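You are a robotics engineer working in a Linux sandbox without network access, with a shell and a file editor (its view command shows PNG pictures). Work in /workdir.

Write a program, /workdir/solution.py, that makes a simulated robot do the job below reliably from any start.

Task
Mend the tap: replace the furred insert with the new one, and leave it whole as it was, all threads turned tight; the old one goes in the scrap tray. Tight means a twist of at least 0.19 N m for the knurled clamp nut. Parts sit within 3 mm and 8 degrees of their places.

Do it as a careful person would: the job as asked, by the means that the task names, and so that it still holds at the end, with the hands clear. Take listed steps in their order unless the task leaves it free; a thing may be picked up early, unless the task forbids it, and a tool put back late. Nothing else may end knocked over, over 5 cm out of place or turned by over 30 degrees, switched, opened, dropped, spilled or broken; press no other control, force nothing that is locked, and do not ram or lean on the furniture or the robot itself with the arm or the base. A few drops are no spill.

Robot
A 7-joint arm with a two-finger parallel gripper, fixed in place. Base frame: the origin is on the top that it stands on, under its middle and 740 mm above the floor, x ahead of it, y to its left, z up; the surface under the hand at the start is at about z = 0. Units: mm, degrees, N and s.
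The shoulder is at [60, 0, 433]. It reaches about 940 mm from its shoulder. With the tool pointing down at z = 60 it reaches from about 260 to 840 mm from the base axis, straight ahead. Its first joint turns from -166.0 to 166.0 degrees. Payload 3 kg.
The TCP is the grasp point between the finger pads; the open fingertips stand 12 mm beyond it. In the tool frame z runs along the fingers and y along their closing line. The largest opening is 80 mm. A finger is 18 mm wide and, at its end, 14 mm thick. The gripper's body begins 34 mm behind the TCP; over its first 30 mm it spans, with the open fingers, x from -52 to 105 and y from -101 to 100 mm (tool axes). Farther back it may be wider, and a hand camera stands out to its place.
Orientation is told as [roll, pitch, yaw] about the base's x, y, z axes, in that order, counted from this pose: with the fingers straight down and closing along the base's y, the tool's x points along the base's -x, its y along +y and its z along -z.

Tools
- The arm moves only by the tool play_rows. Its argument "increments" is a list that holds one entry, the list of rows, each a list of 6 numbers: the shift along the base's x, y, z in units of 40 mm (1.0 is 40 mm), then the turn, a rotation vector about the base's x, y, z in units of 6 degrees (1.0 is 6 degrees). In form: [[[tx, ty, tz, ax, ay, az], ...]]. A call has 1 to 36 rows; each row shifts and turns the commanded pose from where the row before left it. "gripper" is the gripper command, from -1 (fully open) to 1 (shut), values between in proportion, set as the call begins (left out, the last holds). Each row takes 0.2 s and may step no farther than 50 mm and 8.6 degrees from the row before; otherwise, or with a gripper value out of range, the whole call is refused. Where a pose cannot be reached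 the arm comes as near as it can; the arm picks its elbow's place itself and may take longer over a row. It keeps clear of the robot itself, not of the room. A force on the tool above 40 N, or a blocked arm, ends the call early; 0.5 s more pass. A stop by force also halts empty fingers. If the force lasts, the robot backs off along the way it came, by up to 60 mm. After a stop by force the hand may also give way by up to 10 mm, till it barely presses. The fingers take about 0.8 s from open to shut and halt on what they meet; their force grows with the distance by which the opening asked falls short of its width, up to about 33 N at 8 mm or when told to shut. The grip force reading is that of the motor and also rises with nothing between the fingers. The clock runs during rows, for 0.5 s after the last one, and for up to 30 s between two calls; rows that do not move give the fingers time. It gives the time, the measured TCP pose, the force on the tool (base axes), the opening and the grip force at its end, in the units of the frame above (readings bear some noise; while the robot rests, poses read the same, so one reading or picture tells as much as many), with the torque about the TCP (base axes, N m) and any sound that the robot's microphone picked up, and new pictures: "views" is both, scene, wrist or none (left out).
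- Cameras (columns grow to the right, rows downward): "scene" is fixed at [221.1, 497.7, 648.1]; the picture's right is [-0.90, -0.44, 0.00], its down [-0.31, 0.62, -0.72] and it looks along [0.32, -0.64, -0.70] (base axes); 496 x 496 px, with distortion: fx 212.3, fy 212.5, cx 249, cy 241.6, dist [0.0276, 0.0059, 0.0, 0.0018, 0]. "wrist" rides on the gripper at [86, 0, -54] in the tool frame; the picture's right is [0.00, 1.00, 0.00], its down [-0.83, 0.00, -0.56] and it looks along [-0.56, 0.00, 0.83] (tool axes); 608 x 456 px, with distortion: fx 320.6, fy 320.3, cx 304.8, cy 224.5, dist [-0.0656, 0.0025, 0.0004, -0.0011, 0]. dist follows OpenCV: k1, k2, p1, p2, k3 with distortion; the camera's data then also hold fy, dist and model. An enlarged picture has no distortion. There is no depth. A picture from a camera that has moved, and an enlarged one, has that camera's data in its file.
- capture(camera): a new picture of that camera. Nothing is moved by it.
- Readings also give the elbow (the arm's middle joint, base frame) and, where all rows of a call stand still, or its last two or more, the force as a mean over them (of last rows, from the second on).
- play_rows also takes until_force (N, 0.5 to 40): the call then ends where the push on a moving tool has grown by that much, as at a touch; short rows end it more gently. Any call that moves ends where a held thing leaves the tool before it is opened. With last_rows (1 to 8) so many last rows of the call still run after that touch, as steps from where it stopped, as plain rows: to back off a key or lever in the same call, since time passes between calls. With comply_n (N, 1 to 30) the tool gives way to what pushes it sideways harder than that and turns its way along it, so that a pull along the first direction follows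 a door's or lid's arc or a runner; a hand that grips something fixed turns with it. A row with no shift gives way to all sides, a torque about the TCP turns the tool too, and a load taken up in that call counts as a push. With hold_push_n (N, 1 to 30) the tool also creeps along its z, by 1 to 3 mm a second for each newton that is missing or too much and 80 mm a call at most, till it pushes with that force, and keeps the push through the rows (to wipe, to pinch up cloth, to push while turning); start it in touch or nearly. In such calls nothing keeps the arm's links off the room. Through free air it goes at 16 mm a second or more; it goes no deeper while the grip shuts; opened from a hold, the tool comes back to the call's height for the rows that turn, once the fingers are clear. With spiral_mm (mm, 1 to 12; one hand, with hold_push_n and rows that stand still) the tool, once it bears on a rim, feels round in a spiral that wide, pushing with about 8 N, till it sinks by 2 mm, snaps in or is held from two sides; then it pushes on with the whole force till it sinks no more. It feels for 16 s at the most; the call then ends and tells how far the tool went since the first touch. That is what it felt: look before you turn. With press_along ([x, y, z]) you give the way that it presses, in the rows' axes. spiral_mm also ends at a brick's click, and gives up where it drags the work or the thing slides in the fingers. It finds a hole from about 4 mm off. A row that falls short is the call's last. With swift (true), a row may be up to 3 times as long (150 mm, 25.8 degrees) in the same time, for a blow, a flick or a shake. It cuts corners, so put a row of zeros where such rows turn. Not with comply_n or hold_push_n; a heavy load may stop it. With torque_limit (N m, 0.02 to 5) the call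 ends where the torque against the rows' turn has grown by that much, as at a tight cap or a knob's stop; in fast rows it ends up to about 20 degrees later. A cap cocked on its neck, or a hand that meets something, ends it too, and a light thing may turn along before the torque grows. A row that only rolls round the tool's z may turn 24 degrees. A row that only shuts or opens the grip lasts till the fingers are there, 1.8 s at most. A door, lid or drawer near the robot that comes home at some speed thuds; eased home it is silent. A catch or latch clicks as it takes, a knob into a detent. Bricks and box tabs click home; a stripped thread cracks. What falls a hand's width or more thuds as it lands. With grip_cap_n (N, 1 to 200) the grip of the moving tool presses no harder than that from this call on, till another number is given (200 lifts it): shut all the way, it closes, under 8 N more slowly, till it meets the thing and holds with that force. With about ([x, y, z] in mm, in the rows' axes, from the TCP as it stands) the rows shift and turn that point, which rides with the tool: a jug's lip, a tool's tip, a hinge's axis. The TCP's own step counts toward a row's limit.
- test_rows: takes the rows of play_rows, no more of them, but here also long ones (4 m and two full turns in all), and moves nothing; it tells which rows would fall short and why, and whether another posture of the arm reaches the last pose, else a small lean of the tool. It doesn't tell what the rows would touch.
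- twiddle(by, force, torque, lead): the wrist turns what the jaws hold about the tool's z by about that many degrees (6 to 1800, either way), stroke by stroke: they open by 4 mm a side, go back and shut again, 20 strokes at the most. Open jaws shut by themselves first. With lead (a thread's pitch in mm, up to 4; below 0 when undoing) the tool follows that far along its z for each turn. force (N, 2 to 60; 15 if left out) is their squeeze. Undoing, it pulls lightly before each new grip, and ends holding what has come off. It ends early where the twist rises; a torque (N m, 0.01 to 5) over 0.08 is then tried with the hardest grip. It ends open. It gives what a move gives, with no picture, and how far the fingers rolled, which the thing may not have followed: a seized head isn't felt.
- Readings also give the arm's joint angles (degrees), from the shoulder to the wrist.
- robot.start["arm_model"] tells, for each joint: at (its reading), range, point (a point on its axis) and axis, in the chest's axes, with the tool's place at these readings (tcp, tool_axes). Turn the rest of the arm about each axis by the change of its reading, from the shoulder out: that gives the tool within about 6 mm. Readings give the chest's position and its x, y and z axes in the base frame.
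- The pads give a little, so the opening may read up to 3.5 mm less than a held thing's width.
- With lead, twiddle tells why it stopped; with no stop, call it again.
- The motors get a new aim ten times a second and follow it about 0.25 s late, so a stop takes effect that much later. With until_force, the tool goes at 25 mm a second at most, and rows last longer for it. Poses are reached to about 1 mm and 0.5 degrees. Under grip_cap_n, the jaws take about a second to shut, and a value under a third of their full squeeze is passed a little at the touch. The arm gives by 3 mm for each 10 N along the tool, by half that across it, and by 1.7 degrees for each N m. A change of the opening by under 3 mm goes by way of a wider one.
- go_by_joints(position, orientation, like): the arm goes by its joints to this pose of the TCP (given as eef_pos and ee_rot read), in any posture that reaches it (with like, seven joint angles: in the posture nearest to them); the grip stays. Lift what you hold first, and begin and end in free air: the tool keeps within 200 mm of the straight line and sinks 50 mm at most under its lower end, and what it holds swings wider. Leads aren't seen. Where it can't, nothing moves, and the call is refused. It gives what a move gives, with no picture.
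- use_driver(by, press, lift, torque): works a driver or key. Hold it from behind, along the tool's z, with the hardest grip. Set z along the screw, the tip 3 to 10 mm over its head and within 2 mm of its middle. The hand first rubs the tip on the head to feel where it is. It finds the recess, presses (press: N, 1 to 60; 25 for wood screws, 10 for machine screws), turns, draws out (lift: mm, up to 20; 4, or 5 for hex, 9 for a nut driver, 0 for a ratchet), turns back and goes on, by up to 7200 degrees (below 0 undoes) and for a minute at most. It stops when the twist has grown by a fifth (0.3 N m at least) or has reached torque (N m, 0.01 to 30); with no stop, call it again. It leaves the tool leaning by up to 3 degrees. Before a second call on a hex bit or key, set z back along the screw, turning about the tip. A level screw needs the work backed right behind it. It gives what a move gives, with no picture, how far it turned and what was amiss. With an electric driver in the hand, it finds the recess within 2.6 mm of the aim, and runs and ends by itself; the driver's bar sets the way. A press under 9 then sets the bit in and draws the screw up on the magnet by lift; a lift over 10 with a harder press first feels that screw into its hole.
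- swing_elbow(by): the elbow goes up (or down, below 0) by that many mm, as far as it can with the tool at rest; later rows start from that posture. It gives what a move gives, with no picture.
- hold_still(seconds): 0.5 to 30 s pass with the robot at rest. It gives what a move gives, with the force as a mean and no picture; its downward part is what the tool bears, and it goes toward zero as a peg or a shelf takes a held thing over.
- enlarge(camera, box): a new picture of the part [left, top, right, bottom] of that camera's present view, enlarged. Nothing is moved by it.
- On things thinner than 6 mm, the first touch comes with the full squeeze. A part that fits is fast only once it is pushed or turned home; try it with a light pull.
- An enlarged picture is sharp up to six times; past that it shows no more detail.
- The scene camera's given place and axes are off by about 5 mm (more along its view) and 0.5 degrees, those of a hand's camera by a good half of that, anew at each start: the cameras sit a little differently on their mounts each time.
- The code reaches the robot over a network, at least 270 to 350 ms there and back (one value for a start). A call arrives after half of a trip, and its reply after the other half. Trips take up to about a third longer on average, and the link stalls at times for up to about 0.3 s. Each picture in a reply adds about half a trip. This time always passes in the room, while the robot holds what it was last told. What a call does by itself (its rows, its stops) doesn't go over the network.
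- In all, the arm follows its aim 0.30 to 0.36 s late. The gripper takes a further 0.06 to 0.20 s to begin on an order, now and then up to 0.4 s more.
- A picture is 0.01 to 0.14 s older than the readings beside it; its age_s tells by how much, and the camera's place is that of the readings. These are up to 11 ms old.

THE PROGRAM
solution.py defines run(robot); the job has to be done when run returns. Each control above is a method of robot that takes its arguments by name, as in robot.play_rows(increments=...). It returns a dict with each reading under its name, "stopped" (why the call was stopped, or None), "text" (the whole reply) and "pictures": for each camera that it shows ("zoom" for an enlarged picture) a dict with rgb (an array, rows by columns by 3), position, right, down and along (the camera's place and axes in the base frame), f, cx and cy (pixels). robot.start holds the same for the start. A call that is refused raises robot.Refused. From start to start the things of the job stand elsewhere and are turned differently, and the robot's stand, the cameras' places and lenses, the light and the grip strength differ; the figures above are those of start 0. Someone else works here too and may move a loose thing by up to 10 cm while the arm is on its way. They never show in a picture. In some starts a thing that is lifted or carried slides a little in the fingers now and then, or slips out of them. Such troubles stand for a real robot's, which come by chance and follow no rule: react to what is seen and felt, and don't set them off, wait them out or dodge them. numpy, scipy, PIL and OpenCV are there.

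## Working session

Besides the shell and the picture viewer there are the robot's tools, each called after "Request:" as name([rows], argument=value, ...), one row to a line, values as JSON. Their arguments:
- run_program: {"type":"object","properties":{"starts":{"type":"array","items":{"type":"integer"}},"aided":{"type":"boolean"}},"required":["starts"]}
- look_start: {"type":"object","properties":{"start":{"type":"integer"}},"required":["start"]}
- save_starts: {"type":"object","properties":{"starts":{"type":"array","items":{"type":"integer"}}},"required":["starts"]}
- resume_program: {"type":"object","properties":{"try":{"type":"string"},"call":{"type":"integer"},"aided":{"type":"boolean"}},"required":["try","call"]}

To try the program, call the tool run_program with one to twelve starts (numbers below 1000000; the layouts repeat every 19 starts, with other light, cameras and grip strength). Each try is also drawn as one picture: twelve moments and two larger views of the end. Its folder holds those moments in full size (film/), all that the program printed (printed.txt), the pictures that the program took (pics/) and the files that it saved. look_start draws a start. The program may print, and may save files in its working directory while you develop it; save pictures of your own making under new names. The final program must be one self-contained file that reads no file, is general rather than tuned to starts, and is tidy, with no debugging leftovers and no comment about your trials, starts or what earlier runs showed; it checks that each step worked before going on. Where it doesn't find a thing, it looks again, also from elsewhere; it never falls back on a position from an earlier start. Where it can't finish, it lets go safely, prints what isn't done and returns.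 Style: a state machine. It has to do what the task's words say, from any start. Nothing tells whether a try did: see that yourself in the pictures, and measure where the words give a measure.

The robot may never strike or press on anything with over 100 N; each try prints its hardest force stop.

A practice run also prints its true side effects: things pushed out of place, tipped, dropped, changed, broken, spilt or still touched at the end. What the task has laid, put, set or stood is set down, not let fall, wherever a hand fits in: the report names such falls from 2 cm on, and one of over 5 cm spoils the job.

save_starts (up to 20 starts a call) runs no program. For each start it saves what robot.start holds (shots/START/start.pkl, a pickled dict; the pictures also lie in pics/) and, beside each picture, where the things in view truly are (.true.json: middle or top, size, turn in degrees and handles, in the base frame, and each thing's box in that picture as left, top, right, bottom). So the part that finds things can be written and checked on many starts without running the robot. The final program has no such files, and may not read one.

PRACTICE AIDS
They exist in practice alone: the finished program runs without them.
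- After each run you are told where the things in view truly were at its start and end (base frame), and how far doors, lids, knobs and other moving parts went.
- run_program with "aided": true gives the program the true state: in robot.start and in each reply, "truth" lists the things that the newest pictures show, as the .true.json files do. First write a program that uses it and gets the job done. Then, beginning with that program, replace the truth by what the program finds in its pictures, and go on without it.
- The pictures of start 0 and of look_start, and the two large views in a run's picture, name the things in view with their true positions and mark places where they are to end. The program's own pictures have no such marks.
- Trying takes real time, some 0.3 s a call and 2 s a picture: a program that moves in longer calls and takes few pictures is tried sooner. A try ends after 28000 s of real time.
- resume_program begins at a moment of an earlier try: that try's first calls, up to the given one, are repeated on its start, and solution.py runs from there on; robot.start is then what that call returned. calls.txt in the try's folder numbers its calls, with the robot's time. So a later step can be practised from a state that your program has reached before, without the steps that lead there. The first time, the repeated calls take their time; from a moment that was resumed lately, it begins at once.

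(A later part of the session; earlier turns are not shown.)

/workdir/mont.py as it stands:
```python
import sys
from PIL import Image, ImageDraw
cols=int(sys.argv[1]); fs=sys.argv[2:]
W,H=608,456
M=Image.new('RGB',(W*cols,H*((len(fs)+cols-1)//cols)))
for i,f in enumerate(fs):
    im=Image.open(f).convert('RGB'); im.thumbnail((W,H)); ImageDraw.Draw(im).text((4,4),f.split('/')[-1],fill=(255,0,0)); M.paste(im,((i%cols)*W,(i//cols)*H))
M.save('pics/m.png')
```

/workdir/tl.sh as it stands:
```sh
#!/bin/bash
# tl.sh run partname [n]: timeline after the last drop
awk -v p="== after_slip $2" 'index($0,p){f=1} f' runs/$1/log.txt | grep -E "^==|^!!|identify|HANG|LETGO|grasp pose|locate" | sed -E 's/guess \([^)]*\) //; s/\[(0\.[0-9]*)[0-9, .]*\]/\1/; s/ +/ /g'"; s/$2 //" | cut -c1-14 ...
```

Request:
run_program(starts=[0,1,2,3,4,6,7,8,9,10,14,16], aided=true)

```text
start 0: the program ran to its end; ended at 998 s after 485 calls; force stops 0; side effects: none; picture: runs/055_start0/film.png
truly, at the start (base frame, mm): new insert middle [592.0, 452.0, 14.0], turned -59.0 degrees; tap shroud middle [426.0, 253.0, 121.0], turned 45.0 degrees; heat stop ring middle [425.0, 253.0, 160.0], turned 45.0 degrees; tap lever middle [452.0, 279.0, 176.0], turned 45.0 degrees; scrap tray top [695.0, 272.0, 4.0], turned -80.0 degrees; leaflet middle [484.0, 585.0, 133.0], turned 37.0 degrees
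truly, at the end (base frame, mm): tap shroud middle [425.0, 253.0, 121.0], turned 42.0 degrees; heat stop ring middle [426.0, 252.0, 161.0], turned 41.0 degrees; tap lever middle [452.0, 278.0, 175.0], turned 43.0 degrees; furred insert middle [696.0, 272.0, 18.0], turned -45.0 degrees; scrap tray top [695.0, 272.0, 4.0], turned -80.0 degrees; leaflet middle [484.0, 585.0, 133.0], turned 37.0 degrees; scrap tray middle [695.0, 272.0, 13.0], turned -80.0 degrees
{('lever', 'park'): 31, ('clamp nut', 'park'): 33, ('shroud', 'fit'): 27, ('furred insert', 'scrap'): 15}
DROP ('lever', 'park') park (475.1 107.9 50.1 y-15.5 t7.0) off 153
Setback: practice
DROP ('clamp nut', 'park') park (431.6 47.0 136.7 y-121.9 t0.3) off 206
Setback: practice
DROP ('furred insert', 'scrap') scrap (628.6 267.7 126.1 y21.8 t0.2) off 203
Setback: practice
DROP ('shroud', 'fit') fit (425.8 253.0 184.9 y45.2 t0.2) off 0
Setback: practice
end 997.4 calls 485 left 0

start 1: the program ran to its end; ended at 1077 s after 574 calls; force stops 0; side effects: none; picture: runs/055_start1/film.png
truly, at the start (base frame, mm): new insert middle [435.0, -280.0, 14.0], turned 18.0 degrees; tap shroud middle [383.0, -494.0, 121.0], turned 135.0 degrees; heat stop ring middle [383.0, -494.0, 160.0], turned 135.0 degrees; tap lever middle [357.0, -467.0, 176.0], turned 135.0 degrees; scrap tray top [309.0, -179.0, 4.0], turned -122.0 degrees
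truly, at the end (base frame, mm): new insert middle [383.0, -494.0, 102.0], turned -45.0 degrees; tap cartridge middle [315.0, -157.0, 18.0], turned 153.0 degrees; pressure ring middle [312.0, -322.0, 4.0], turned -127.0 degrees; tap shroud middle [373.0, -639.0, 33.0], turned -124.0 degrees; heat stop ring middle [223.0, -368.0, 4.0], turned 114.0 degrees; tap lever middle [538.0, -406.0, 11.0], turned 107.0 degrees; knurled clamp nut middle [597.0, -323.0, 28.0], turned -100.0 degrees; furred insert middle [290.0, -140.0, 18.0], turned 166.0 degrees; scrap tray top [308.0, -175.0, 4.0], turned -121.0 degrees; leaflet middle [48.0, -539.0, 133.0], turned 126.0 degrees; scrap tray middle [308.0, -175.0, 13.0], turned -121.0 degrees
{('lever', 'park'): 7, ('furred insert', 'scrap'): 27, ('cartridge', 'fit'): 14, ('cartridge', 'park'): 35}
DROP ('lever', 'park') park (384.5 -493.1 191.5 y135.7 t3.0) off 2
Setback: practice
DROP ('cartridge', 'park') park (268.5 -323.0 0.9 y92.5 t0.1) off 206
  caught again
DROP ('furred insert', 'scrap') scrap (307.4 -178.7 39.9 y150.0 t0.2) off 324
Setback: practice
DROP ('cartridge', 'fit') fit (305.4 -380.2 130.8 y106.7 t0.2) off 138
Setback: practice
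Setback: the cartridge was not found
Setback: the cartridge was not found
Setback: the cartridge was not found
Not done: fit the cartridge; fit the pressure ring; fit the clamp nut; fit the shroud; fit the heat stop ring; fit the lever
end 1077.1 calls 574 left 6

start 2: the program ran to its end; ended at 666 s after 317 calls; force stops 0; side effects: none; picture: runs/055_start2/film.png
truly, at the start (base frame, mm): new insert middle [335.0, 77.0, 14.0], turned -111.0 degrees; tap shroud middle [570.0, -78.0, 121.0], turned 180.0 degrees; heat stop ring middle [570.0, -78.0, 160.0], turned -180.0 degrees; tap lever middle [533.0, -78.0, 176.0], turned 180.0 degrees; scrap tray top [260.0, -108.0, 4.0], turned 180.0 degrees
truly, at the end (base frame, mm): new insert middle [240.0, 94.0, 14.0], turned -123.0 degrees; tap cartridge middle [725.0, 92.0, 36.0], turned -128.0 degrees; pressure ring middle [725.0, 91.0, 28.0], turned -128.0 degrees; tap shroud middle [710.0, -73.0, 33.0], turned -66.0 degrees; heat stop ring middle [424.0, 62.0, 4.0], turned 22.0 degrees; tap lever middle [577.0, 101.0, 11.0], turned 141.0 degrees; knurled clamp nut middle [485.0, 167.0, 28.0], turned -49.0 degrees; furred insert middle [259.0, -115.0, 18.0], turned 60.0 degrees; scrap tray top [260.0, -108.0, 4.0], turned -180.0 degrees
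{('cartridge', 'park'): 23, ('heat stop ring', 'park'): 26, ('new insert', 'fit'): 11, ('lever', 'park'): 18}
DROP ('lever', 'park') park (546.3 79.2 171.1 y-171.1 t6.9) off 159
Setback: practice
Setback: the hand has no room at the lever
DROP ('heat stop ring', 'park') park (469.3 75.3 66.0 y-169.3 t0.1) off 183
Setback: practice
DROP ('cartridge', 'park') park (725.4 46.9 43.0 y-176.2 t0.2) off 199
Setback: practice
Setback: the fingers did not close on the new insert
Setback: the hand has no room at the new insert
Setback: the hand has no room to push the new insert
Setback: the hand has no room at the new insert
Setback: the hand has no room to push the new insert
Setback: the hand has no room at the new insert
Setback: the hand has no room to push the new insert
Setback: the hand has no room at the new insert
Setback: the hand has no room to push the new insert
Setback: the hand has no room at the new insert
Setback: the hand has no room to push the new insert
Setback: the hand has no room at the new insert
Not done: fit the new insert; fit the cartridge; fit the pressure ring; fit the clamp nut; fit the shroud; fit the heat stop ring; fit the lever
end 665.7 calls 317 left 7

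start 3: the program ran to its end; ended at 942 s after 456 calls; force stops 0; side effects: none; picture: runs/055_start3/film.png
truly, at the start (base frame, mm): new insert middle [653.0, 414.0, 14.0], turned 62.0 degrees; tap shroud middle [355.0, 324.0, 121.0], turned 45.0 degrees; tap lever middle [381.0, 350.0, 176.0], turned 45.0 degrees; scrap tray top [553.0, 564.0, 4.0], turned 45.0 degrees
truly, at the end (base frame, mm): tap shroud middle [355.0, 325.0, 121.0], turned 48.0 degrees; heat stop ring middle [354.0, 325.0, 160.0], turned 45.0 degrees; tap lever middle [381.0, 350.0, 175.0], turned 44.0 degrees; furred insert middle [554.0, 564.0, 18.0], turned 60.0 degrees; scrap tray top [553.0, 564.0, 4.0], turned 45.0 degrees; leaflet middle [357.0, 695.0, 133.0], turned 63.0 degrees
{('cartridge', 'fit'): 41, ('shroud', 'fit'): 29, ('cartridge', 'park'): 20, ('clamp nut', 'fit'): 39}
DROP ('cartridge', 'park') park (151.6 388.4 70.5 y2.1 t0.2) off 214
Setback: practice
Setback: the fingers did not close on the clamp nut
DROP ('clamp nut', 'fit') fit (354.9 322.7 185.4 y95.3 t0.1) off 1
Setback: practice
Setback: the clamp nut is caught
Setback: the clamp nut is not seen where it was put
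DROP ('shroud', 'fit') fit (355.3 323.4 174.0 y45.5 t0.2) off 0
Setback: practice
end 942.2 calls 456 left 0

start 4: the program ran to its end; ended at 260 s after 118 calls; force stops 0; side effects: none; picture: runs/055_start4/film.png
truly, at the start (base frame, mm): new insert middle [332.0, -108.0, 14.0], turned -124.0 degrees; tap shroud middle [419.0, -458.0, 121.0], turned 135.0 degrees; tap lever middle [393.0, -432.0, 176.0], turned 135.0 degrees; scrap tray top [419.0, -254.0, 4.0], turned 82.0 degrees
truly, at the end (base frame, mm): new insert middle [332.0, -108.0, 14.0], turned -124.0 degrees; tap cartridge middle [419.0, -458.0, 146.0], turned 135.0 degrees; tap shroud middle [419.0, -458.0, 121.0], turned 135.0 degrees; heat stop ring middle [419.0, -458.0, 160.0], turned 135.0 degrees; tap lever middle [490.0, -555.0, 11.0], turned 84.0 degrees; scrap tray top [419.0, -254.0, 4.0], turned 82.0 degrees
{('cartridge', 'fit'): 49, ('clamp nut', 'fit'): 8, ('cartridge', 'park'): 30, ('heat stop ring', 'fit'): 11}
Setback: the lever slipped from the fingers
Setback: the hand has no room at the lever
Setback: the hand has no room at the lever
Setback: the hand has no room at the lever
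Setback: the hand has no room to push the lever
Setback: the hand has no room at the lever
Setback: the hand has no room to push the lever
Setback: the hand has no room at the lever
Setback: the hand has no room to push the lever
Setback: the hand has no room at the lever
Setback: the hand has no room to push the lever
Setback: the hand has no room at the lever
Not done: take off the lever; take off the heat stop ring; take off the shroud; take off the clamp nut; take off the cartridge; scrap the furred insert; fit the new insert; fit the cartridge; fit the clamp nut; fit the shroud; fit the heat stop ring; fit the lever
end 260.0 calls 118 left 12

start 6: the program ran to its end; ended at 795 s after 392 calls; force stops 0; side effects: ut tap worn was dropped, not set down; picture: runs/055_start6/film.png
truly, at the start (base frame, mm): new insert middle [431.0, -175.0, 14.0], turned 51.0 degrees; tap shroud middle [454.0, -423.0, 121.0], turned 135.0 degrees; heat stop ring middle [454.0, -423.0, 160.0], turned 135.0 degrees; tap lever middle [428.0, -397.0, 176.0], turned 135.0 degrees; scrap tray top [214.0, -225.0, 4.0], turned 135.0 degrees; leaflet middle [85.0, -428.0, 133.0], turned 154.0 degrees
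truly, at the end (base frame, mm): tap shroud middle [455.0, -423.0, 121.0], turned 136.0 degrees; heat stop ring middle [453.0, -424.0, 160.0], turned -36.0 degrees; tap lever middle [428.0, -397.0, 176.0], turned 135.0 degrees; furred insert middle [232.0, -252.0, 18.0], turned 150.0 degrees; scrap tray top [214.0, -225.0, 4.0], turned 135.0 degrees; leaflet middle [85.0, -428.0, 133.0], turned 154.0 degrees
{('clamp nut', 'fit'): 12, ('furred insert', 'scrap'): 28, ('new insert', 'fit'): 27, ('heat stop ring', 'park'): 34}
DROP ('heat stop ring', 'park') park (608.9 -418.8 34.1 y-172.2 t0.1) off 155
Setback: practice
DROP ('furred insert', 'scrap') scrap (227.5 -245.0 133.7 y150.1 t0.1) off 288
Setback: practice
DROP ('new insert', 'fit') fit (455.7 -424.2 111.8 y-44.8 t0.2) off 2
Setback: practice
DROP ('clamp nut', 'fit') fit (670.5 -311.6 186.0 y15.3 t0.1) off 243
Setback: practice
end 795.1 calls 392 left 0

start 7: the program ran to its end; ended at 1275 s after 525 calls; force stops 0; side effects: none; picture: runs/055_start7/film.png
truly, at the start (base frame, mm): new insert middle [343.0, 496.0, 14.0], turned -122.0 degrees; tap shroud middle [423.0, 383.0, 121.0], turned -135.0 degrees; heat stop ring middle [423.0, 383.0, 160.0], turned -135.0 degrees; tap lever middle [397.0, 357.0, 176.0], turned -135.0 degrees; scrap tray top [225.0, 143.0, 4.0], turned -135.0 degrees; leaflet middle [454.0, -43.0, 133.0], turned -140.0 degrees
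truly, at the end (base frame, mm): new insert middle [343.0, 496.0, 14.0], turned -122.0 degrees; tap cartridge middle [315.0, 275.0, 14.0], turned -180.0 degrees; pressure ring middle [299.0, 238.0, 4.0], turned 106.0 degrees; tap shroud middle [519.0, 478.0, 33.0], turned -29.0 degrees; heat stop ring middle [264.0, 431.0, 4.0], turned 170.0 degrees; tap lever middle [551.0, 282.0, 11.0], turned -27.0 degrees; knurled clamp nut middle [607.0, 403.0, 28.0], turned -45.0 degrees; furred insert middle [423.0, 383.0, 102.0], turned -135.0 degrees; scrap tray top [225.0, 143.0, 4.0], turned -135.0 degrees; scrap tray middle [225.0, 143.0, 13.0], turned -135.0 degrees; leaflet middle [454.0, -43.0, 133.0], turned -140.0 degrees
{('cartridge', 'park'): 26, ('lever', 'park'): 19, ('cartridge', 'fit'): 14, ('shroud', 'fit'): 11}
DROP ('lever', 'park') park (478.5 332.9 203.7 y-70.5 t5.1) off 75
Setback: practice
Setback: the hand has no room at the lever
DROP ('cartridge', 'park') park (216.9 343.0 119.1 y-10.0 t0.4) off 210
Setback: practice
Setback: the hand has no room at the cartridge
Setback: the hand has no room at the cartridge
Setback: the hand has no room at the cartridge
Setback: the hand has no room at the cartridge
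Setback: the hand has no room at the cartridge
Setback: the hand has no room at the cartridge
Setback: the hand has no room at the cartridge
Setback: the hand has no room at the cartridge
Setback: the hand has no room at the cartridge
Setback: the hand has no room at the cartridge
Setback: the hand has no room at the cartridge
Not done: take off the cartridge; scrap the furred insert; fit the new insert; fit the cartridge; fit the pressure ring; fit the clamp nut; fit the shroud; fit the heat stop ring; fit the lever
end 1274.8 calls 525 left 9

start 8: the program ran to its end; ended at 1310 s after 692 calls; force stops 5, the hardest at 40 N; side effects: none; picture: runs/055_start8/film.png
truly, at the start (base frame, mm): new insert middle [244.0, 434.0, 14.0], turned 134.0 degrees; tap shroud middle [278.0, 620.0, 121.0], turned -90.0 degrees; heat stop ring middle [278.0, 620.0, 160.0], turned -90.0 degrees; tap lever middle [278.0, 583.0, 176.0], turned -90.0 degrees; scrap tray top [308.0, 310.0, 4.0], turned -90.0 degrees
truly, at the end (base frame, mm): new insert middle [278.0, 621.0, 102.0], turned 90.0 degrees; tap cartridge middle [88.0, 491.0, 36.0], turned -124.0 degrees; pressure ring middle [88.0, 491.0, 28.0], turned -127.0 degrees; tap shroud middle [148.0, 581.0, 33.0], turned -159.0 degrees; heat stop ring middle [134.0, 686.0, 4.0], turned -6.0 degrees; tap lever middle [442.0, 610.0, 11.0], turned 0.0 degrees; knurled clamp nut middle [432.0, 475.0, 28.0], turned 52.0 degrees; furred insert middle [313.0, 307.0, 18.0], turned -45.0 degrees; scrap tray top [308.0, 310.0, 4.0], turned -90.0 degrees
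{('new insert', 'fit'): 42, ('shroud', 'fit'): 27, ('lever', 'fit'): 7, ('clamp nut', 'park'): 3}
DROP ('clamp nut', 'park') lift (278.9 620.0 121.3 y149.7 t0.2) off 1
Setback: practice
Setback: the clamp nut is caught
Setback: stopped in row 6: the force on the tool passed its limit at 40 N (the readings are from after the stop); the commanded pose is now the measured one
Setback: stopped in row 11: the force on the tool passed its limit at 40 N (the readings are from after the stop); the commanded pose is now the measured one
Setback: stopped in row 13: the force on the tool passed its limit at 40 N (the readings are from after the stop); the commanded pose is now the measured one
Setback: stopped in row 12: the force on the tool passed its limit at 40 N (the readings are from after the stop); the commanded pose is now the measured one
Setback: stopped in row 12: the force on the tool passed its limit at 40 N (the readings are from after the stop); the commanded pose is now the measured one
Setback: the cartridge is not seen where it was put
Setback: the cartridge is not seen where it was put
Setback: the cartridge is not seen where it was put
Setback: the furred insert is not seen where it was put
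DROP ('new insert', 'fit') fit (278.1 619.5 87.1 y89.9 t0.0) off 1
  caught again
Setback: the new insert is not seen where it was put
Setback: the new insert did not go home
Setback: the new insert did not go home
Setback: the new insert is not seen where it was put
Setback: the new insert did not go home
Setback: the new insert is not seen where it was put
Setback: the new insert is not seen where it was put
Setback: the new insert is not seen where it was put
Setback: the new insert did not go home
Setback: the new insert is not seen where it was put
Setback: the new insert is not seen where it was put
Setback: the new insert is not seen where it was put
Not done: fit the new insert; fit the cartridge; fit the pressure ring; fit the clamp nut; fit the shroud; fit the heat stop ring; fit the lever
end 1310.2 calls 692 left 7

start 9: the program ran to its end; ended at 864 s after 425 calls; force stops 0; side effects: none; picture: runs/055_start9/film.png
truly, at the start (base frame, mm): new insert middle [581.0, 458.0, 14.0], turned 153.0 degrees; tap shroud middle [284.0, 395.0, 121.0], turned 45.0 degrees; tap lever middle [310.0, 421.0, 176.0], turned 45.0 degrees; scrap tray top [482.0, 635.0, 4.0], turned 45.0 degrees
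truly, at the end (base frame, mm): tap shroud middle [285.0, 395.0, 121.0], turned 43.0 degrees; heat stop ring middle [285.0, 394.0, 161.0], turned 30.0 degrees; tap lever middle [310.0, 421.0, 175.0], turned 46.0 degrees; furred insert middle [484.0, 632.0, 18.0], turned 45.0 degrees; scrap tray top [482.0, 635.0, 4.0], turned 45.0 degrees; leaflet middle [194.0, 684.0, 133.0], turned 59.0 degrees
{('shroud', 'fit'): 50, ('cartridge', 'park'): 11, ('new insert', 'fit'): 22, ('shroud', 'park'): 35}
DROP ('shroud', 'park') park (79.2 398.7 217.2 y-2.4 t0.3) off 205
Setback: practice
DROP ('cartridge', 'park') park (276.0 274.9 134.8 y23.4 t0.1) off 120
Setback: practice
DROP ('new insert', 'fit') fit (285.9 392.8 115.9 y-135.1 t0.3) off 2
Setback: practice
DROP ('shroud', 'fit') fit (284.3 394.7 136.7 y45.2 t0.2) off 0
Setback: practice
Setback: the fingers did not close on the heat stop ring
end 864.3 calls 425 left 0

start 10: the program ran to its end; ended at 1184 s after 540 calls; force stops 0; side effects: none; picture: runs/055_start10/film.png
truly, at the start (base frame, mm): new insert middle [512.0, 261.0, 14.0], turned -48.0 degrees; tap shroud middle [635.0, 171.0, 121.0], turned -135.0 degrees; heat stop ring middle [635.0, 171.0, 160.0], turned -135.0 degrees; tap lever middle [609.0, 145.0, 176.0], turned -135.0 degrees; scrap tray top [437.0, -69.0, 4.0], turned -135.0 degrees
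truly, at the end (base frame, mm): tap shroud middle [635.0, 171.0, 121.0], turned 154.0 degrees; tap lever middle [608.0, 145.0, 175.0], turned -135.0 degrees; furred insert middle [419.0, -105.0, 18.0], turned -75.0 degrees; scrap tray top [419.0, -108.0, 4.0], turned -117.0 degrees; leaflet middle [664.0, -195.0, 133.0], turned -120.0 degrees
{('shroud', 'park'): 31, ('heat stop ring', 'park'): 7, ('clamp nut', 'fit'): 13, ('heat stop ring', 'fit'): 10}
DROP ('heat stop ring', 'park') lift (633.1 172.2 184.9 y-135.2 t0.0) off 2
Setback: practice
DROP ('shroud', 'park') park (423.6 125.7 202.6 y-143.6 t0.1) off 217
Setback: practice
Setback: the hand met something on its way to the shroud
DROP ('clamp nut', 'fit') fit (549.3 434.6 199.0 y109.7 t0.1) off 277
Setback: practice
Setback: the clamp nut did not go home
Setback: the clamp nut is caught
Setback: the clamp nut is not seen where it was put
DROP ('heat stop ring', 'fit') fit (461.5 150.0 126.9 y155.4 t0.1) off 175
Setback: practice
end 1184.2 calls 540 left 0

start 14: the program ran to its end; ended at 1140 s after 538 calls; force stops 0; side effects: none; picture: runs/055_start14/film.png
truly, at the start (base frame, mm): new insert middle [587.0, 35.0, 14.0], turned 165.0 degrees; tap shroud middle [480.0, 178.0, 121.0], turned 0.0 degrees; tap lever middle [517.0, 178.0, 176.0], turned 0.0 degrees; scrap tray top [790.0, 208.0, 4.0], turned 0.0 degrees
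truly, at the end (base frame, mm): tap shroud middle [480.0, 177.0, 121.0], turned 0.0 degrees; heat stop ring middle [480.0, 177.0, 160.0], turned 0.0 degrees; tap lever middle [517.0, 178.0, 176.0], turned 0.0 degrees; furred insert middle [790.0, 209.0, 18.0], turned 1.0 degrees; scrap tray top [790.0, 208.0, 4.0], turned 0.0 degrees
{('cartridge', 'fit'): 11, ('new insert', 'fit'): 47, ('furred insert', 'scrap'): 28, ('cartridge', 'park'): 18}
DROP ('cartridge', 'park') park (335.2 274.0 65.2 y-30.3 t0.1) off 174
Setback: practice
Setback: the fingers did not close on the furred insert
DROP ('furred insert', 'scrap') scrap (790.3 209.1 35.1 y0.1 t0.1) off 312
Setback: practice
DROP ('cartridge', 'fit') fit (297.6 254.6 133.3 y67.3 t0.2) off 198
Setback: practice
Setback: the cartridge did not go home
Setback: the clamp nut slipped from the fingers
Setback: the hand met something on its way to the clamp nut
end 1139.9 calls 538 left 0

start 16: the program ran to its end; ended at 880 s after 406 calls; force stops 0; side effects: none; picture: runs/055_start16/film.png
truly, at the start (base frame, mm): new insert middle [87.0, -455.0, 14.0], turned 22.0 degrees; tap shroud middle [72.0, -620.0, 121.0], turned 90.0 degrees; tap lever middle [72.0, -583.0, 176.0], turned 90.0 degrees; scrap tray top [42.0, -310.0, 4.0], turned 90.0 degrees; leaflet middle [-185.0, -433.0, 133.0], turned 95.0 degrees
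truly, at the end (base frame, mm): tap shroud middle [72.0, -620.0, 121.0], turned 91.0 degrees; heat stop ring middle [73.0, -621.0, 160.0], turned 90.0 degrees; tap lever middle [72.0, -584.0, 175.0], turned 90.0 degrees; furred insert middle [42.0, -310.0, 18.0], turned 103.0 degrees; scrap tray top [42.0, -310.0, 4.0], turned 90.0 degrees; leaflet middle [-185.0, -433.0, 133.0], turned 95.0 degrees
{('shroud', 'park'): 18, ('heat stop ring', 'fit'): 38, ('lever', 'park'): 31, ('cartridge', 'fit'): 29}
DROP ('lever', 'park') park (227.0 -647.2 33.0 y74.4 t7.1) off 157
Setback: practice
DROP ('shroud', 'park') lift (74.0 -621.5 172.1 y89.9 t0.1) off 2
Setback: practice
DROP ('cartridge', 'fit') fit (72.1 -620.5 109.6 y90.1 t0.1) off 0
  caught again
Setback: the cartridge did not go home
Setback: the cartridge did not go home
DROP ('heat stop ring', 'fit') fit (70.9 -618.6 163.3 y89.6 t0.2) off 2
  caught again
end 880.2 calls 406 left 0
```

```bash
cd /workdir && for s in 8 3; do echo "--- $s"; awk '/== after_slip clamp/{f=1} f' runs/055_start$s/log.txt | grep -v " pic " | awk '/identify/{f=1} f' | head -$((s==8?34:20)) | sed -E 's/ e \[[^]]*\]//; s/ j [-0-9 ]+//' | cut -c1-210; done; grep -B6 "clamp nut is not seen" runs/055_start{3,10}/log.txt | sed -E 's/^runs.055_//; s/ e \[[^]]*\]//; s/ j [-0-9 ]+//' | cut -c1-210; grep -h "^   tap" runs/055_start{3,10,8}/log.txt | sed -E 's/tray.*cam/cam/' | cut -c1-100
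```

```text
--- 8
    identify clamp nut guess (278.2 620.1 94.0 y-90.1 t0.0) -> (278.3 620.3 93.7 y-90.1 t0.0) [0.85, 0.85, 0.85, 0.84, 0.84, 0.39] TRUE [278.0, 620.0, 122.0] y28.0 t0
== grasp clamp nut tries 1
    grasp pose (278.3 620.3 150.5 y104.9 t0.0) twist 34 room -8
128  n23 {'until_f': 8, 'gripper': -0.84} t 264.1 p [277.6, 620.6, 190.8] r [0.0, 0.0, 104.9] F [0.1, 0.8, -0.8] Mz 0.03 w 74.0 f 0.1
129  n5  t 266.0 p [278.4, 621.0, 177.3] r [0.0, 0.0, 104.9] F [-1.0, 1.0, 0.0] Mz -0.01 w 74.0 f 0.1
130  n8 {'until_f': 10} t 268.5 p [277.5, 620.0, 149.4] r [0.0, 0.0, 104.9] F [0.1, -0.4, -0.1] Mz -0.02 w 74.0 f 0.1
131  n1 {'grip_ca': 200, 'gripper': 1.0} t 270.6 p [277.8, 619.9, 149.3] r [0.0, -0.1, 104.9] F [0.8, -0.8, 0.1] Mz 0.02 w 47.0 f 31.0
== lift clamp nut tries 1
132  n21 {'until_f': 15} t 272.0 p [277.9, 619.6, 149.3] r [0.0, 0.0, 104.9] F [0.6, 1.8, -0.3] Mz -0.03 w 46.8 f 30.5STOP stopped in row 3: the force on the tool changed by 
!! Setback the clamp nut is caught
== back_off clamp nut tries 2
133  n1 {'gripper': -0.77} t 273.3 p [277.9, 619.6, 149.3] r [0.0, 0.0, 104.9] F [1.0, 0.7, -0.7] Mz -0.02 w 70.7 f 0.0
134  n11 {'until_f': 15} t 276.4 p [277.8, 620.3, 198.4] r [0.0, 0.0, 104.9] F [-0.5, 0.4, 0.0] Mz 0.04 w 70.7 f 0.2
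== look clamp nut tries 2
== find_axis clamp nut tries 2
135  n4 {'gripper': -1.0} t 278.2 p [277.3, 620.1, 215.0] r [0.0, 0.0, 104.9] F [0.4, -0.1, 0.0] Mz 0.02 w 80.0 f 0.1
136  n8  t 280.7 p [277.1, 620.6, 215.0] r [0.0, -0.1, -19.9] F [0.3, 0.1, -0.1] Mz 0.04 w 80.0 f 0.1
138  n7  t 283.5 p [278.4, 619.7, 214.6] r [0.2, -0.1, 70.8] F [0.5, 0.5, 0.3] Mz 0.02 w 80.0 f 0.0
140  n7  t 286.3 p [278.4, 620.2, 214.4] r [-0.1, -0.2, 160.9] F [-0.6, 0.4, -0.1] Mz -0.05 w 80.0 f 0.1
142  n7  t 289.1 p [278.6, 619.7, 214.8] r [0.1, 0.2, -109.0] F [-0.3, 0.3, 0.2] Mz 0.02 w 80.0 f 0.0
144  n10 {'gripper': -0.64} t 292.6 p [277.7, 620.0, 178.6] r [0.1, 0.1, -109.4] F [0.8, -0.3, -0.3] Mz 0.0 w 65.7 f 0.0
145  n7 {'until_f': 10} t 295.0 p [277.5, 620.2, 151.4] r [0.1, 0.1, -109.4] F [0.6, -0.2, -0.1] Mz 0.0 w 65.7 f 0.0
   tap (278.2 620.1 0.0 y-90.1 t0.0) tray (307.6 310.3 0.0 y89.7 t0.0) new (244.8 434.1 0.0 y134.4 t0.0) cam [ 1.11  0.71  1.91  0.03  0.2  -0.1 ] TRUE [148.0, 581.0, 33.0] y-159.0 t0 cpu 0.2
== unscrew clamp nut tries 2
146  n14  t 298.7 p [277.9, 619.8, 151.2] r [0.0, 0.2, 0.3] F [0.6, -0.4, -1.1] Mz 0.02 w 65.7 f 0.0
147  n3  t 300.2 p [278.1, 619.7, 150.2] r [0.0, 0.2, 0.7] F [-0.1, 0.3, -0.2] Mz -0.03 w 65.7 f 0.1
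148  n1 {'grip_ca': 200, 'gripper': 1.0} t 302.4 p [278.0, 620.1, 150.3] r [0.0, 0.2, 0.7] F [0.2, 0.3, -0.1] Mz -0.03 w 47.4 f 31.2
149  n13  t 304.3 p [277.8, 620.2, 150.5] r [-0.3, -0.2, 57.1] F [-0.3, 0.2, -0.1] Mz -0.1 w 47.8 f 30.8STOP stopped in row 6: the force on the tool passed its ['stops so far: 1, the hardest at 40 N']
!! Setback stopped in row 6: the force on the tool passed its limit at 40 N (the readings are from after the stop); the commanded pose is now the measured one
== back_off clamp nut tries 3
150  n1 {'gripper': -0.79} t 305.8 p [277.8, 620.2, 150.5] r [-0.3, -0.2, 57.1] F [-0.2, -0.2, 0.6] Mz -0.02 w 71.8 f 0.1['stops so far: 1, the hardest at 40 N']
151  n11 {'until_f': 15} t 308.9 p [278.1, 621.1, 200.2] r [-0.3, -0.2, 57.1] F [-0.1, 0.3, -0.6] Mz 0.0 w 71.8 f 0.1['stops so far: 1, the hardest at 40 N']
== look clamp nut tries 3
== find_axis clamp nut tries 3
--- 3
    identify clamp nut guess (355.0 323.6 94.0 y45.2 t0.0) -> (354.9 323.5 92.8 y45.1 t0.0) [0.88, 0.88, 0.88, 0.88, 0.88, 0.45] TRUE [355.0, 324.0, 122.0] y80.0 t0
== grasp clamp nut tries 2
    grasp pose (354.9 323.5 150.5 y90.1 t0.0) twist 43 room -11
280  n24 {'until_f': 8, 'gripper': -0.84} t 565.8 p [353.8, 324.4, 192.7] r [0.1, 0.2, 90.0] F [-0.7, 0.1, -0.6] Mz -0.03 w 74.1 f 0.1
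281  n5  t 567.8 p [354.6, 324.5, 176.9] r [0.1, 0.2, 90.0] F [0.2, -0.1, -0.2] Mz 0.0 w 74.1 f 0.1
282  n8 {'until_f': 10} t 570.4 p [354.4, 323.1, 150.4] r [0.1, 0.2, 90.0] F [1.3, -0.7, -0.4] Mz 0.02 w 74.1 f 0.0
283  n1 {'grip_ca': 200, 'gripper': 1.0} t 572.8 p [354.9, 322.9, 150.5] r [0.0, 0.1, 89.9] F [3.9, 1.6, -0.5] Mz 0.07 w 47.5 f 28.3
== lift clamp nut tries 2
284  n21 {'until_f': 15} t 574.3 p [355.0, 322.9, 151.0] r [-0.1, 0.1, 89.9] F [2.3, 0.9, 0.2] Mz 0.03 w 47.0 f 27.8STOP stopped in row 3: the force on the tool changed by 
!! Setback the clamp nut is caught
== back_off clamp nut tries 3
285  n1 {'gripper': -0.77} t 575.9 p [353.9, 323.5, 151.0] r [-0.1, 0.1, 89.9] F [0.6, 0.5, -0.1] Mz -0.02 w 71.1 f 0.1
286  n11 {'until_f': 15} t 579.0 p [355.1, 323.8, 201.4] r [-0.1, 0.1, 89.9] F [0.0, -0.2, -0.2] Mz 0.01 w 71.1 f 0.1
== look clamp nut tries 3
== find_axis clamp nut tries 3
287  n4 {'gripper': -1.0} t 580.8 p [355.0, 323.3, 214.3] r [-0.1, 0.1, 89.9] F [-0.2, 0.5, 0.0] Mz 0.0 w 79.8 f 0.0
288  n9  t 583.6 p [355.0, 323.8, 214.3] r [-0.2, -0.1, -42.6] F [-0.4, -0.7, -1.0] Mz 0.0 w 79.8 f 0.1
290  n7  t 586.6 p [354.8, 323.1, 214.6] r [-0.1, 0.0, 48.1] F [0.4, 0.2, 0.1] Mz -0.03 w 79.8 f 0.0
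292  n7  t 589.5 p [354.8, 323.2, 214.8] r [0.0, 0.0, 137.9] F [-0.7, -0.6, 0.4] Mz 0.01 w 79.8 f 0.1
294  n7  t 592.6 p [355.0, 322.8, 213.8] r [0.0, 0.1, -132.2] F [-0.3, 1.2, -0.2] Mz 0.03 w 79.8 f 0.0
start3/log.txt-352  n3  t 732.6 p [355.1, 324.1, 151.9] r [-0.1, 0.0, 77.5] F [0.2, -0.7, -0.3] Mz 0.35 w 47.6 f 28.1
start3/log.txt-353  n1 {'gripper': -0.79} t 734.2 p [355.1, 324.1, 151.8] r [-0.1, 0.0, 77.0] F [-0.6, -0.7, -0.1] Mz 0.02 w 71.5 f 0.1
start3/log.txt-== check clamp nut tries 3
start3/log.txt-354  n3  t 736.0 p [355.1, 324.3, 217.4] r [-0.1, -0.1, 77.0] F [-0.2, -0.1, 0.0] Mz 0.03 w 71.5 f 0.0
start3/log.txt-355    pic 062_check_nutz
start3/log.txt-    locate clamp nut guess (355.0 323.5 89.0 y45.2 t0.0) -> None [0.56, 0.19, 0.51] TRUE [355.0, 324.0, 117.0] y78.0 t0
start3/log.txt:!! Setback the clamp nut is not seen where it was put
--
start10/log.txt-428  n3  t 955.4 p [635.2, 170.5, 150.9] r [-0.1, -0.2, -65.6] F [-2.0, 1.1, 0.8] Mz 0.28 w 47.7 f 25.4
start10/log.txt-429  n1 {'gripper': -0.79} t 957.0 p [635.2, 170.5, 150.9] r [-0.1, -0.2, -66.2] F [0.4, -0.5, 0.5] Mz 0.0 w 71.6 f 0.0
start10/log.txt-== check clamp nut tries 3
start10/log.txt-430  n3  t 958.6 p [635.1, 170.5, 215.7] r [-0.1, -0.2, -66.2] F [-0.6, 0.3, 0.3] Mz -0.02 w 71.6 f 0.0
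start10/log.txt-431    pic 082_check_nutz
start10/log.txt-    locate clamp nut guess (635.3 171.5 89.0 y-135.2 t0.0) -> None [0.52, 0.18, 0.44] TRUE [635.0, 171.0, 117.0] y83.0 t0
start10/log.txt:!! Setback the clamp nut is not seen where it was put
   tap (355.0 323.3 0.0 y45.2 t0.0) cam [ 1.65  3.05 -2.45 -0.3   0.39 -0.06] TRUE [355.0, 324.0, 12
   tap (355.0 323.6 0.0 y45.2 t0.0) cam [ 1.32  2.63 -1.71 -0.26  0.4  -0.03] TRUE [510.0, 314.0, 33
   tap (355.0 323.5 0.0 y45.2 t0.0) cam [ 1.32  0.1   2.16 -0.36  0.37 -0.06] TRUE [510.0, 314.0, 33
   tap (354.9 323.6 0.0 y45.2 t0.0) cam [ 1.37  2.71 -1.59 -0.29  0.37 -0.05] TRUE [510.0, 314.0, 33
   tap (635.5 171.8 0.0 y-135.2 t0.0) cam [ 0.35 -1.14 -0.01 -0.24 -0.08 -0.09] TRUE [635.0, 171.0, 
   tap (635.3 171.5 0.0 y-135.2 t0.0) cam [-0.13 -1.58  1.19 -0.23 -0.1  -0.1 ] TRUE [384.0, 116.0, 
   tap (635.3 171.5 0.0 y-135.2 t0.0) cam [-0.26 -4.25  5.18 -0.28 -0.1  -0.08] TRUE [384.0, 116.0, 
   tap (635.4 171.4 0.0 y-135.2 t0.0) cam [-0.26 -1.63  1.48 -0.23 -0.06 -0.07] TRUE [384.0, 116.0, 
   tap (278.7 620.5 0.0 y-90.1 t0.0) cam [ 1.42  4.36 -2.2   0.17  0.2  -0.1 ] TRUE [278.0, 620.0, 1
   tap (278.2 620.1 0.0 y-90.1 t0.0) cam [ 1.16  3.49 -1.84  0.11  0.19 -0.11] TRUE [148.0, 581.0, 3
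   tap (278.2 620.1 0.0 y-90.1 t0.0) cam [ 1.11  0.71  1.91  0.03  0.2  -0.1 ] TRUE [148.0, 581.0, 3
   tap (278.2 620.0 0.0 y-90.1 t0.0) cam [ 1.14  0.47  2.09 -0.01  0.2  -0.11] TRUE [148.0, 581.0, 3
   tap (278.1 620.2 0.0 y-90.1 t0.0) cam [ 0.95  0.6   1.99  0.    0.23 -0.1 ] TRUE [148.0, 581.0, 3
   tap (278.2 620.1 0.0 y-90.1 t0.0) cam [ 1.07  0.58  2.06  0.01  0.22 -0.11] TRUE [148.0, 581.0, 3
   tap (278.2 620.2 0.0 y-90.1 t0.0) cam [ 1.1   0.57  2.01  0.01  0.24 -0.11] TRUE [148.0, 581.0, 3
   tap (278.2 620.1 0.0 y-90.1 t0.0) cam [ 1.09  0.51  1.96  0.    0.22 -0.13] TRUE [148.0, 581.0, 3
```

```bash
cd /workdir && ./tl.sh 055_start4 lever 14; grep -B3 -m1 '^!! Slip' runs/055_start4/log.txt | cut -c1-200; grep -A6 "== shove" runs/055_start4/log.txt | head -16 | sed -E 's/ j [-0-9 ]+//'| cut -c1-200; echo; ./tl.sh 055_start7 cartridge 24; echo; ./tl.sh 055_start1 cartridge 8; ls runs/055_start4/*search*z.png | tail -4; python3 mont.py 4 $(ls runs/055_start4/*search_lever.png | tail -4 | sed -n '1p;3p') $(ls runs/055_start4/*search_leverz.png | sed -n '5p;$p') $(ls runs/055_start7/*search_cartridgez.png | sed -n '1p;$p') $(ls runs/055_start7/*search_cartridge.png | tail -1) $(ls runs/055_start1/*search_cartridge.png | head -1)
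```

```text
== after_slip tries 1
 identify -> (491.9 -584.0 2.3 y83.8 t9.6) 0.59 TRUE [496.0, -546.0, 11.0] y84.0 t7
!! HemmedIn the hand has no room at the lever
== shove tries 2
 identify -> (485.5 -592.9 2.4 y83.5 t8.6) 0.58 TRUE [490.0, -555.0, 11.0] y84.0 t7
!! HemmedIn the hand has no room at the lever
== shove tries 3
 identify -> (485.7 -593.4 2.6 y84.0 t9.6) 0.61 TRUE [490.0, -555.0, 11.0] y84.0 t7
!! HemmedIn the hand has no room at the lever
== shove tries 4
!! HemmedIn the hand has no room to push the lever
!! HemmedIn the hand has no room at the lever
== shove tries 6
!! HemmedIn the hand has no room to push the lever
36  n7 {'until_f': 15} t 59.8 p [418.8, -457.4, 205.9] e [-0.5  0.  -0.6] r [0.0, 0.0, -45.1] F [0.5, -0.2, -1.9] Mz -0.04 w 37.7 f 35.9 j -55 25 3 120 -2 34 -6  
== park lever tries 0
38  n15  t 63.7 p [574.0, -409.6, 195.8] e [  0.2  -1.  108.4] r [0.0, -4.1, -38.5] F [-0.3, 0.5, -0.7] Mz 0.0 w 0.2 f 27.8 j -43 35 4 106 -4 35 3 STOP stopped in row 13: the held thing left the tool;
!! Slipped the lever slipped from the fingers
== shove lever tries 2
60  n27  t 110.0 p [417.9, -458.8, 390.5] e [-0.2 -0.9  0.5] r [0.0, -0.1, -7.0] F [-0.3, -0.1, -0.4] Mz 0.01 w 80.4 f 0.1
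61    go_by_joints [-37.4, 8.2, -15.2, 114.6, 2.6, 57.4, -46.9] -> [-50.4, 7.9, -1.7, 114.8, 0.3, 57.2, -45.1] t 111.6 e [-0.1  0.1 -0.3] 
62  n19  t 116.4 p [537.3, -505.9, 193.9] e [-0.7 -0.2 -0.7] r [-0.1, 34.9, 42.8] F [0.3, 0.4, 0.7] Mz 0.0 w 80.4 f 0.0
63  n1 {'gripper': 1.0} t 118.1 p [537.2, -505.9, 193.8] e [-0.8 -0.2 -0.8] r [-0.1, 34.9, 42.8] F [0.0, 0.6, 0.0] Mz -0.03 w 0.0 f 25.7
64  n35 {'until_f': 6} t 126.1 p [538.0, -505.6, 23.4] e [-0.   0.1 -1.2] r [-0.1, 34.9, 42.8] F [-0.3, 0.3, -0.7] Mz -0.01 w 0.0 f 25.3
65  n11 {'until_f': 8} t 129.3 p [518.2, -539.5, 22.9] e [ 0.2  0.9 -1.7] r [-0.1, 34.9, 42.8] F [0.5, 0.0, 2.5] Mz -0.02 w 0.0 f 26.0
--
== shove lever tries 3
87  n27  t 176.8 p [417.6, -459.1, 389.9] e [-0.5 -1.2 -0.1] r [-0.1, 0.1, -7.0] F [0.5, 0.2, 0.8] Mz -0.03 w 79.9 f 0.0
88    go_by_joints [-64.4, 8.2, 12.8, 114.5, -2.3, 57.5, -43.4] -> [-51.6, 8.1, -0.4, 114.4, -0.1, 57.7, -45.0] t 178.5 e [ 0.  -0.4  0.2] 
89  n28  t 185.1 p [433.2, -604.2, 194.7] e [-1.9  1.3 -0.7] r [0.1, 35.2, -132.4] F [-0.2, 1.0, 0.3] Mz 0.0 w 79.9 f 0.1
90  n1 {'gripper': 1.0} t 187.0 p [434.1, -604.6, 194.6] e [-1.   0.9 -0.8] r [0.1, 35.2, -132.7] F [0.6, 0.4, -0.7] Mz 0.02 w 0.1 f 26.9
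91  n35 {'until_f': 6} t 195.0 p [433.8, -605.2, 24.9] e [-1.3  0.3 -0.5] r [0.1, 35.2, -132.7] F [0.7, -0.2, -0.1] Mz 0.02 w 0.1 f 27.1
92  n12 {'until_f': 8} t 198.4 p [454.9, -571.3, 24.2] e [-0.2 -0.5 -1.2] r [0.1, 35.1, -132.7] F [0.2, -0.5, -0.3] Mz 0.02 w 0.1 f 26.7
--

== after_slip tries 1
 identify -> (273.7 305.4 18.0 y47.8 t90.0) 0.7 TRUE [300.0, 281.0, 18.0] y-132.0 t90
!! HemmedIn the hand has no room at the cartridge
== shove tries 2
 identify -> (273.0 308.6 17.8 y-142.1 t92.1) 0.73 TRUE [300.0, 285.0, 17.0] y-137.0 t91
!! HemmedIn the hand has no room at the cartridge
== shove tries 3
 identify -> (293.3 290.2 19.3 y44.9 t96.4) 0.69 TRUE [318.0, 264.0, 16.0] y-162.0 t95
!! HemmedIn the hand has no room at the cartridge
== shove tries 4
 identify -> (282.3 308.4 18.0 y-164.2 t92.4) 0.71 TRUE [303.0, 279.0, 17.0] y-150.0 t91
!! HemmedIn the hand has no room at the cartridge
== shove tries 5
 identify -> (293.7 283.5 19.5 y-175.4 t97.8) 0.69 TRUE [317.0, 256.0, 16.0] y-170.0 t97
!! HemmedIn the hand has no room at the cartridge
== shove tries 6
 identify -> (277.4 300.6 19.7 y40.9 t97.7) 0.69 TRUE [300.0, 273.0, 16.0] y-170.0 t97
!! HemmedIn the hand has no room at the cartridge
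== shove tries 7
 identify -> (277.6 300.4 20.0 y42.2 t98.2) 0.69 TRUE [300.0, 273.0, 16.0] y-172.0 t97
!! HemmedIn the hand has no room at the cartridge
== shove tries 8
 identify -> (294.7 281.6 21.8 y160.4 t103.8) 0.72 TRUE [322.0, 260.0, 14.0] y-175.0 t103
!! HemmedIn the hand has no room at the cartridge

== after_slip tries 1
 identify -> None 0.11 TRUE [315.0, -157.0, 18.0] y153.0 t103
 identify -> None 0.21 TRUE [315.0, -157.0, 18.0] y153.0 t103
 identify -> None 0.12 TRUE [315.0, -157.0, 18.0] y153.0 t103
 identify -> None 0.18 TRUE [315.0, -157.0, 18.0] y153.0 t103
 identify -> None 0.12 TRUE [315.0, -157.0, 18.0] y153.0 t103
 identify -> None 0.05 TRUE [315.0, -157.0, 18.0] y153.0 t103
 identify -> None 0.16 TRUE [315.0, -157.0, 18.0] y153.0 t103
runs/055_start4/033_search_leverz.png
runs/055_start4/034_search_leverz.png
runs/055_start4/035_search_leverz.png
runs/055_start4/036_search_leverz.png
```

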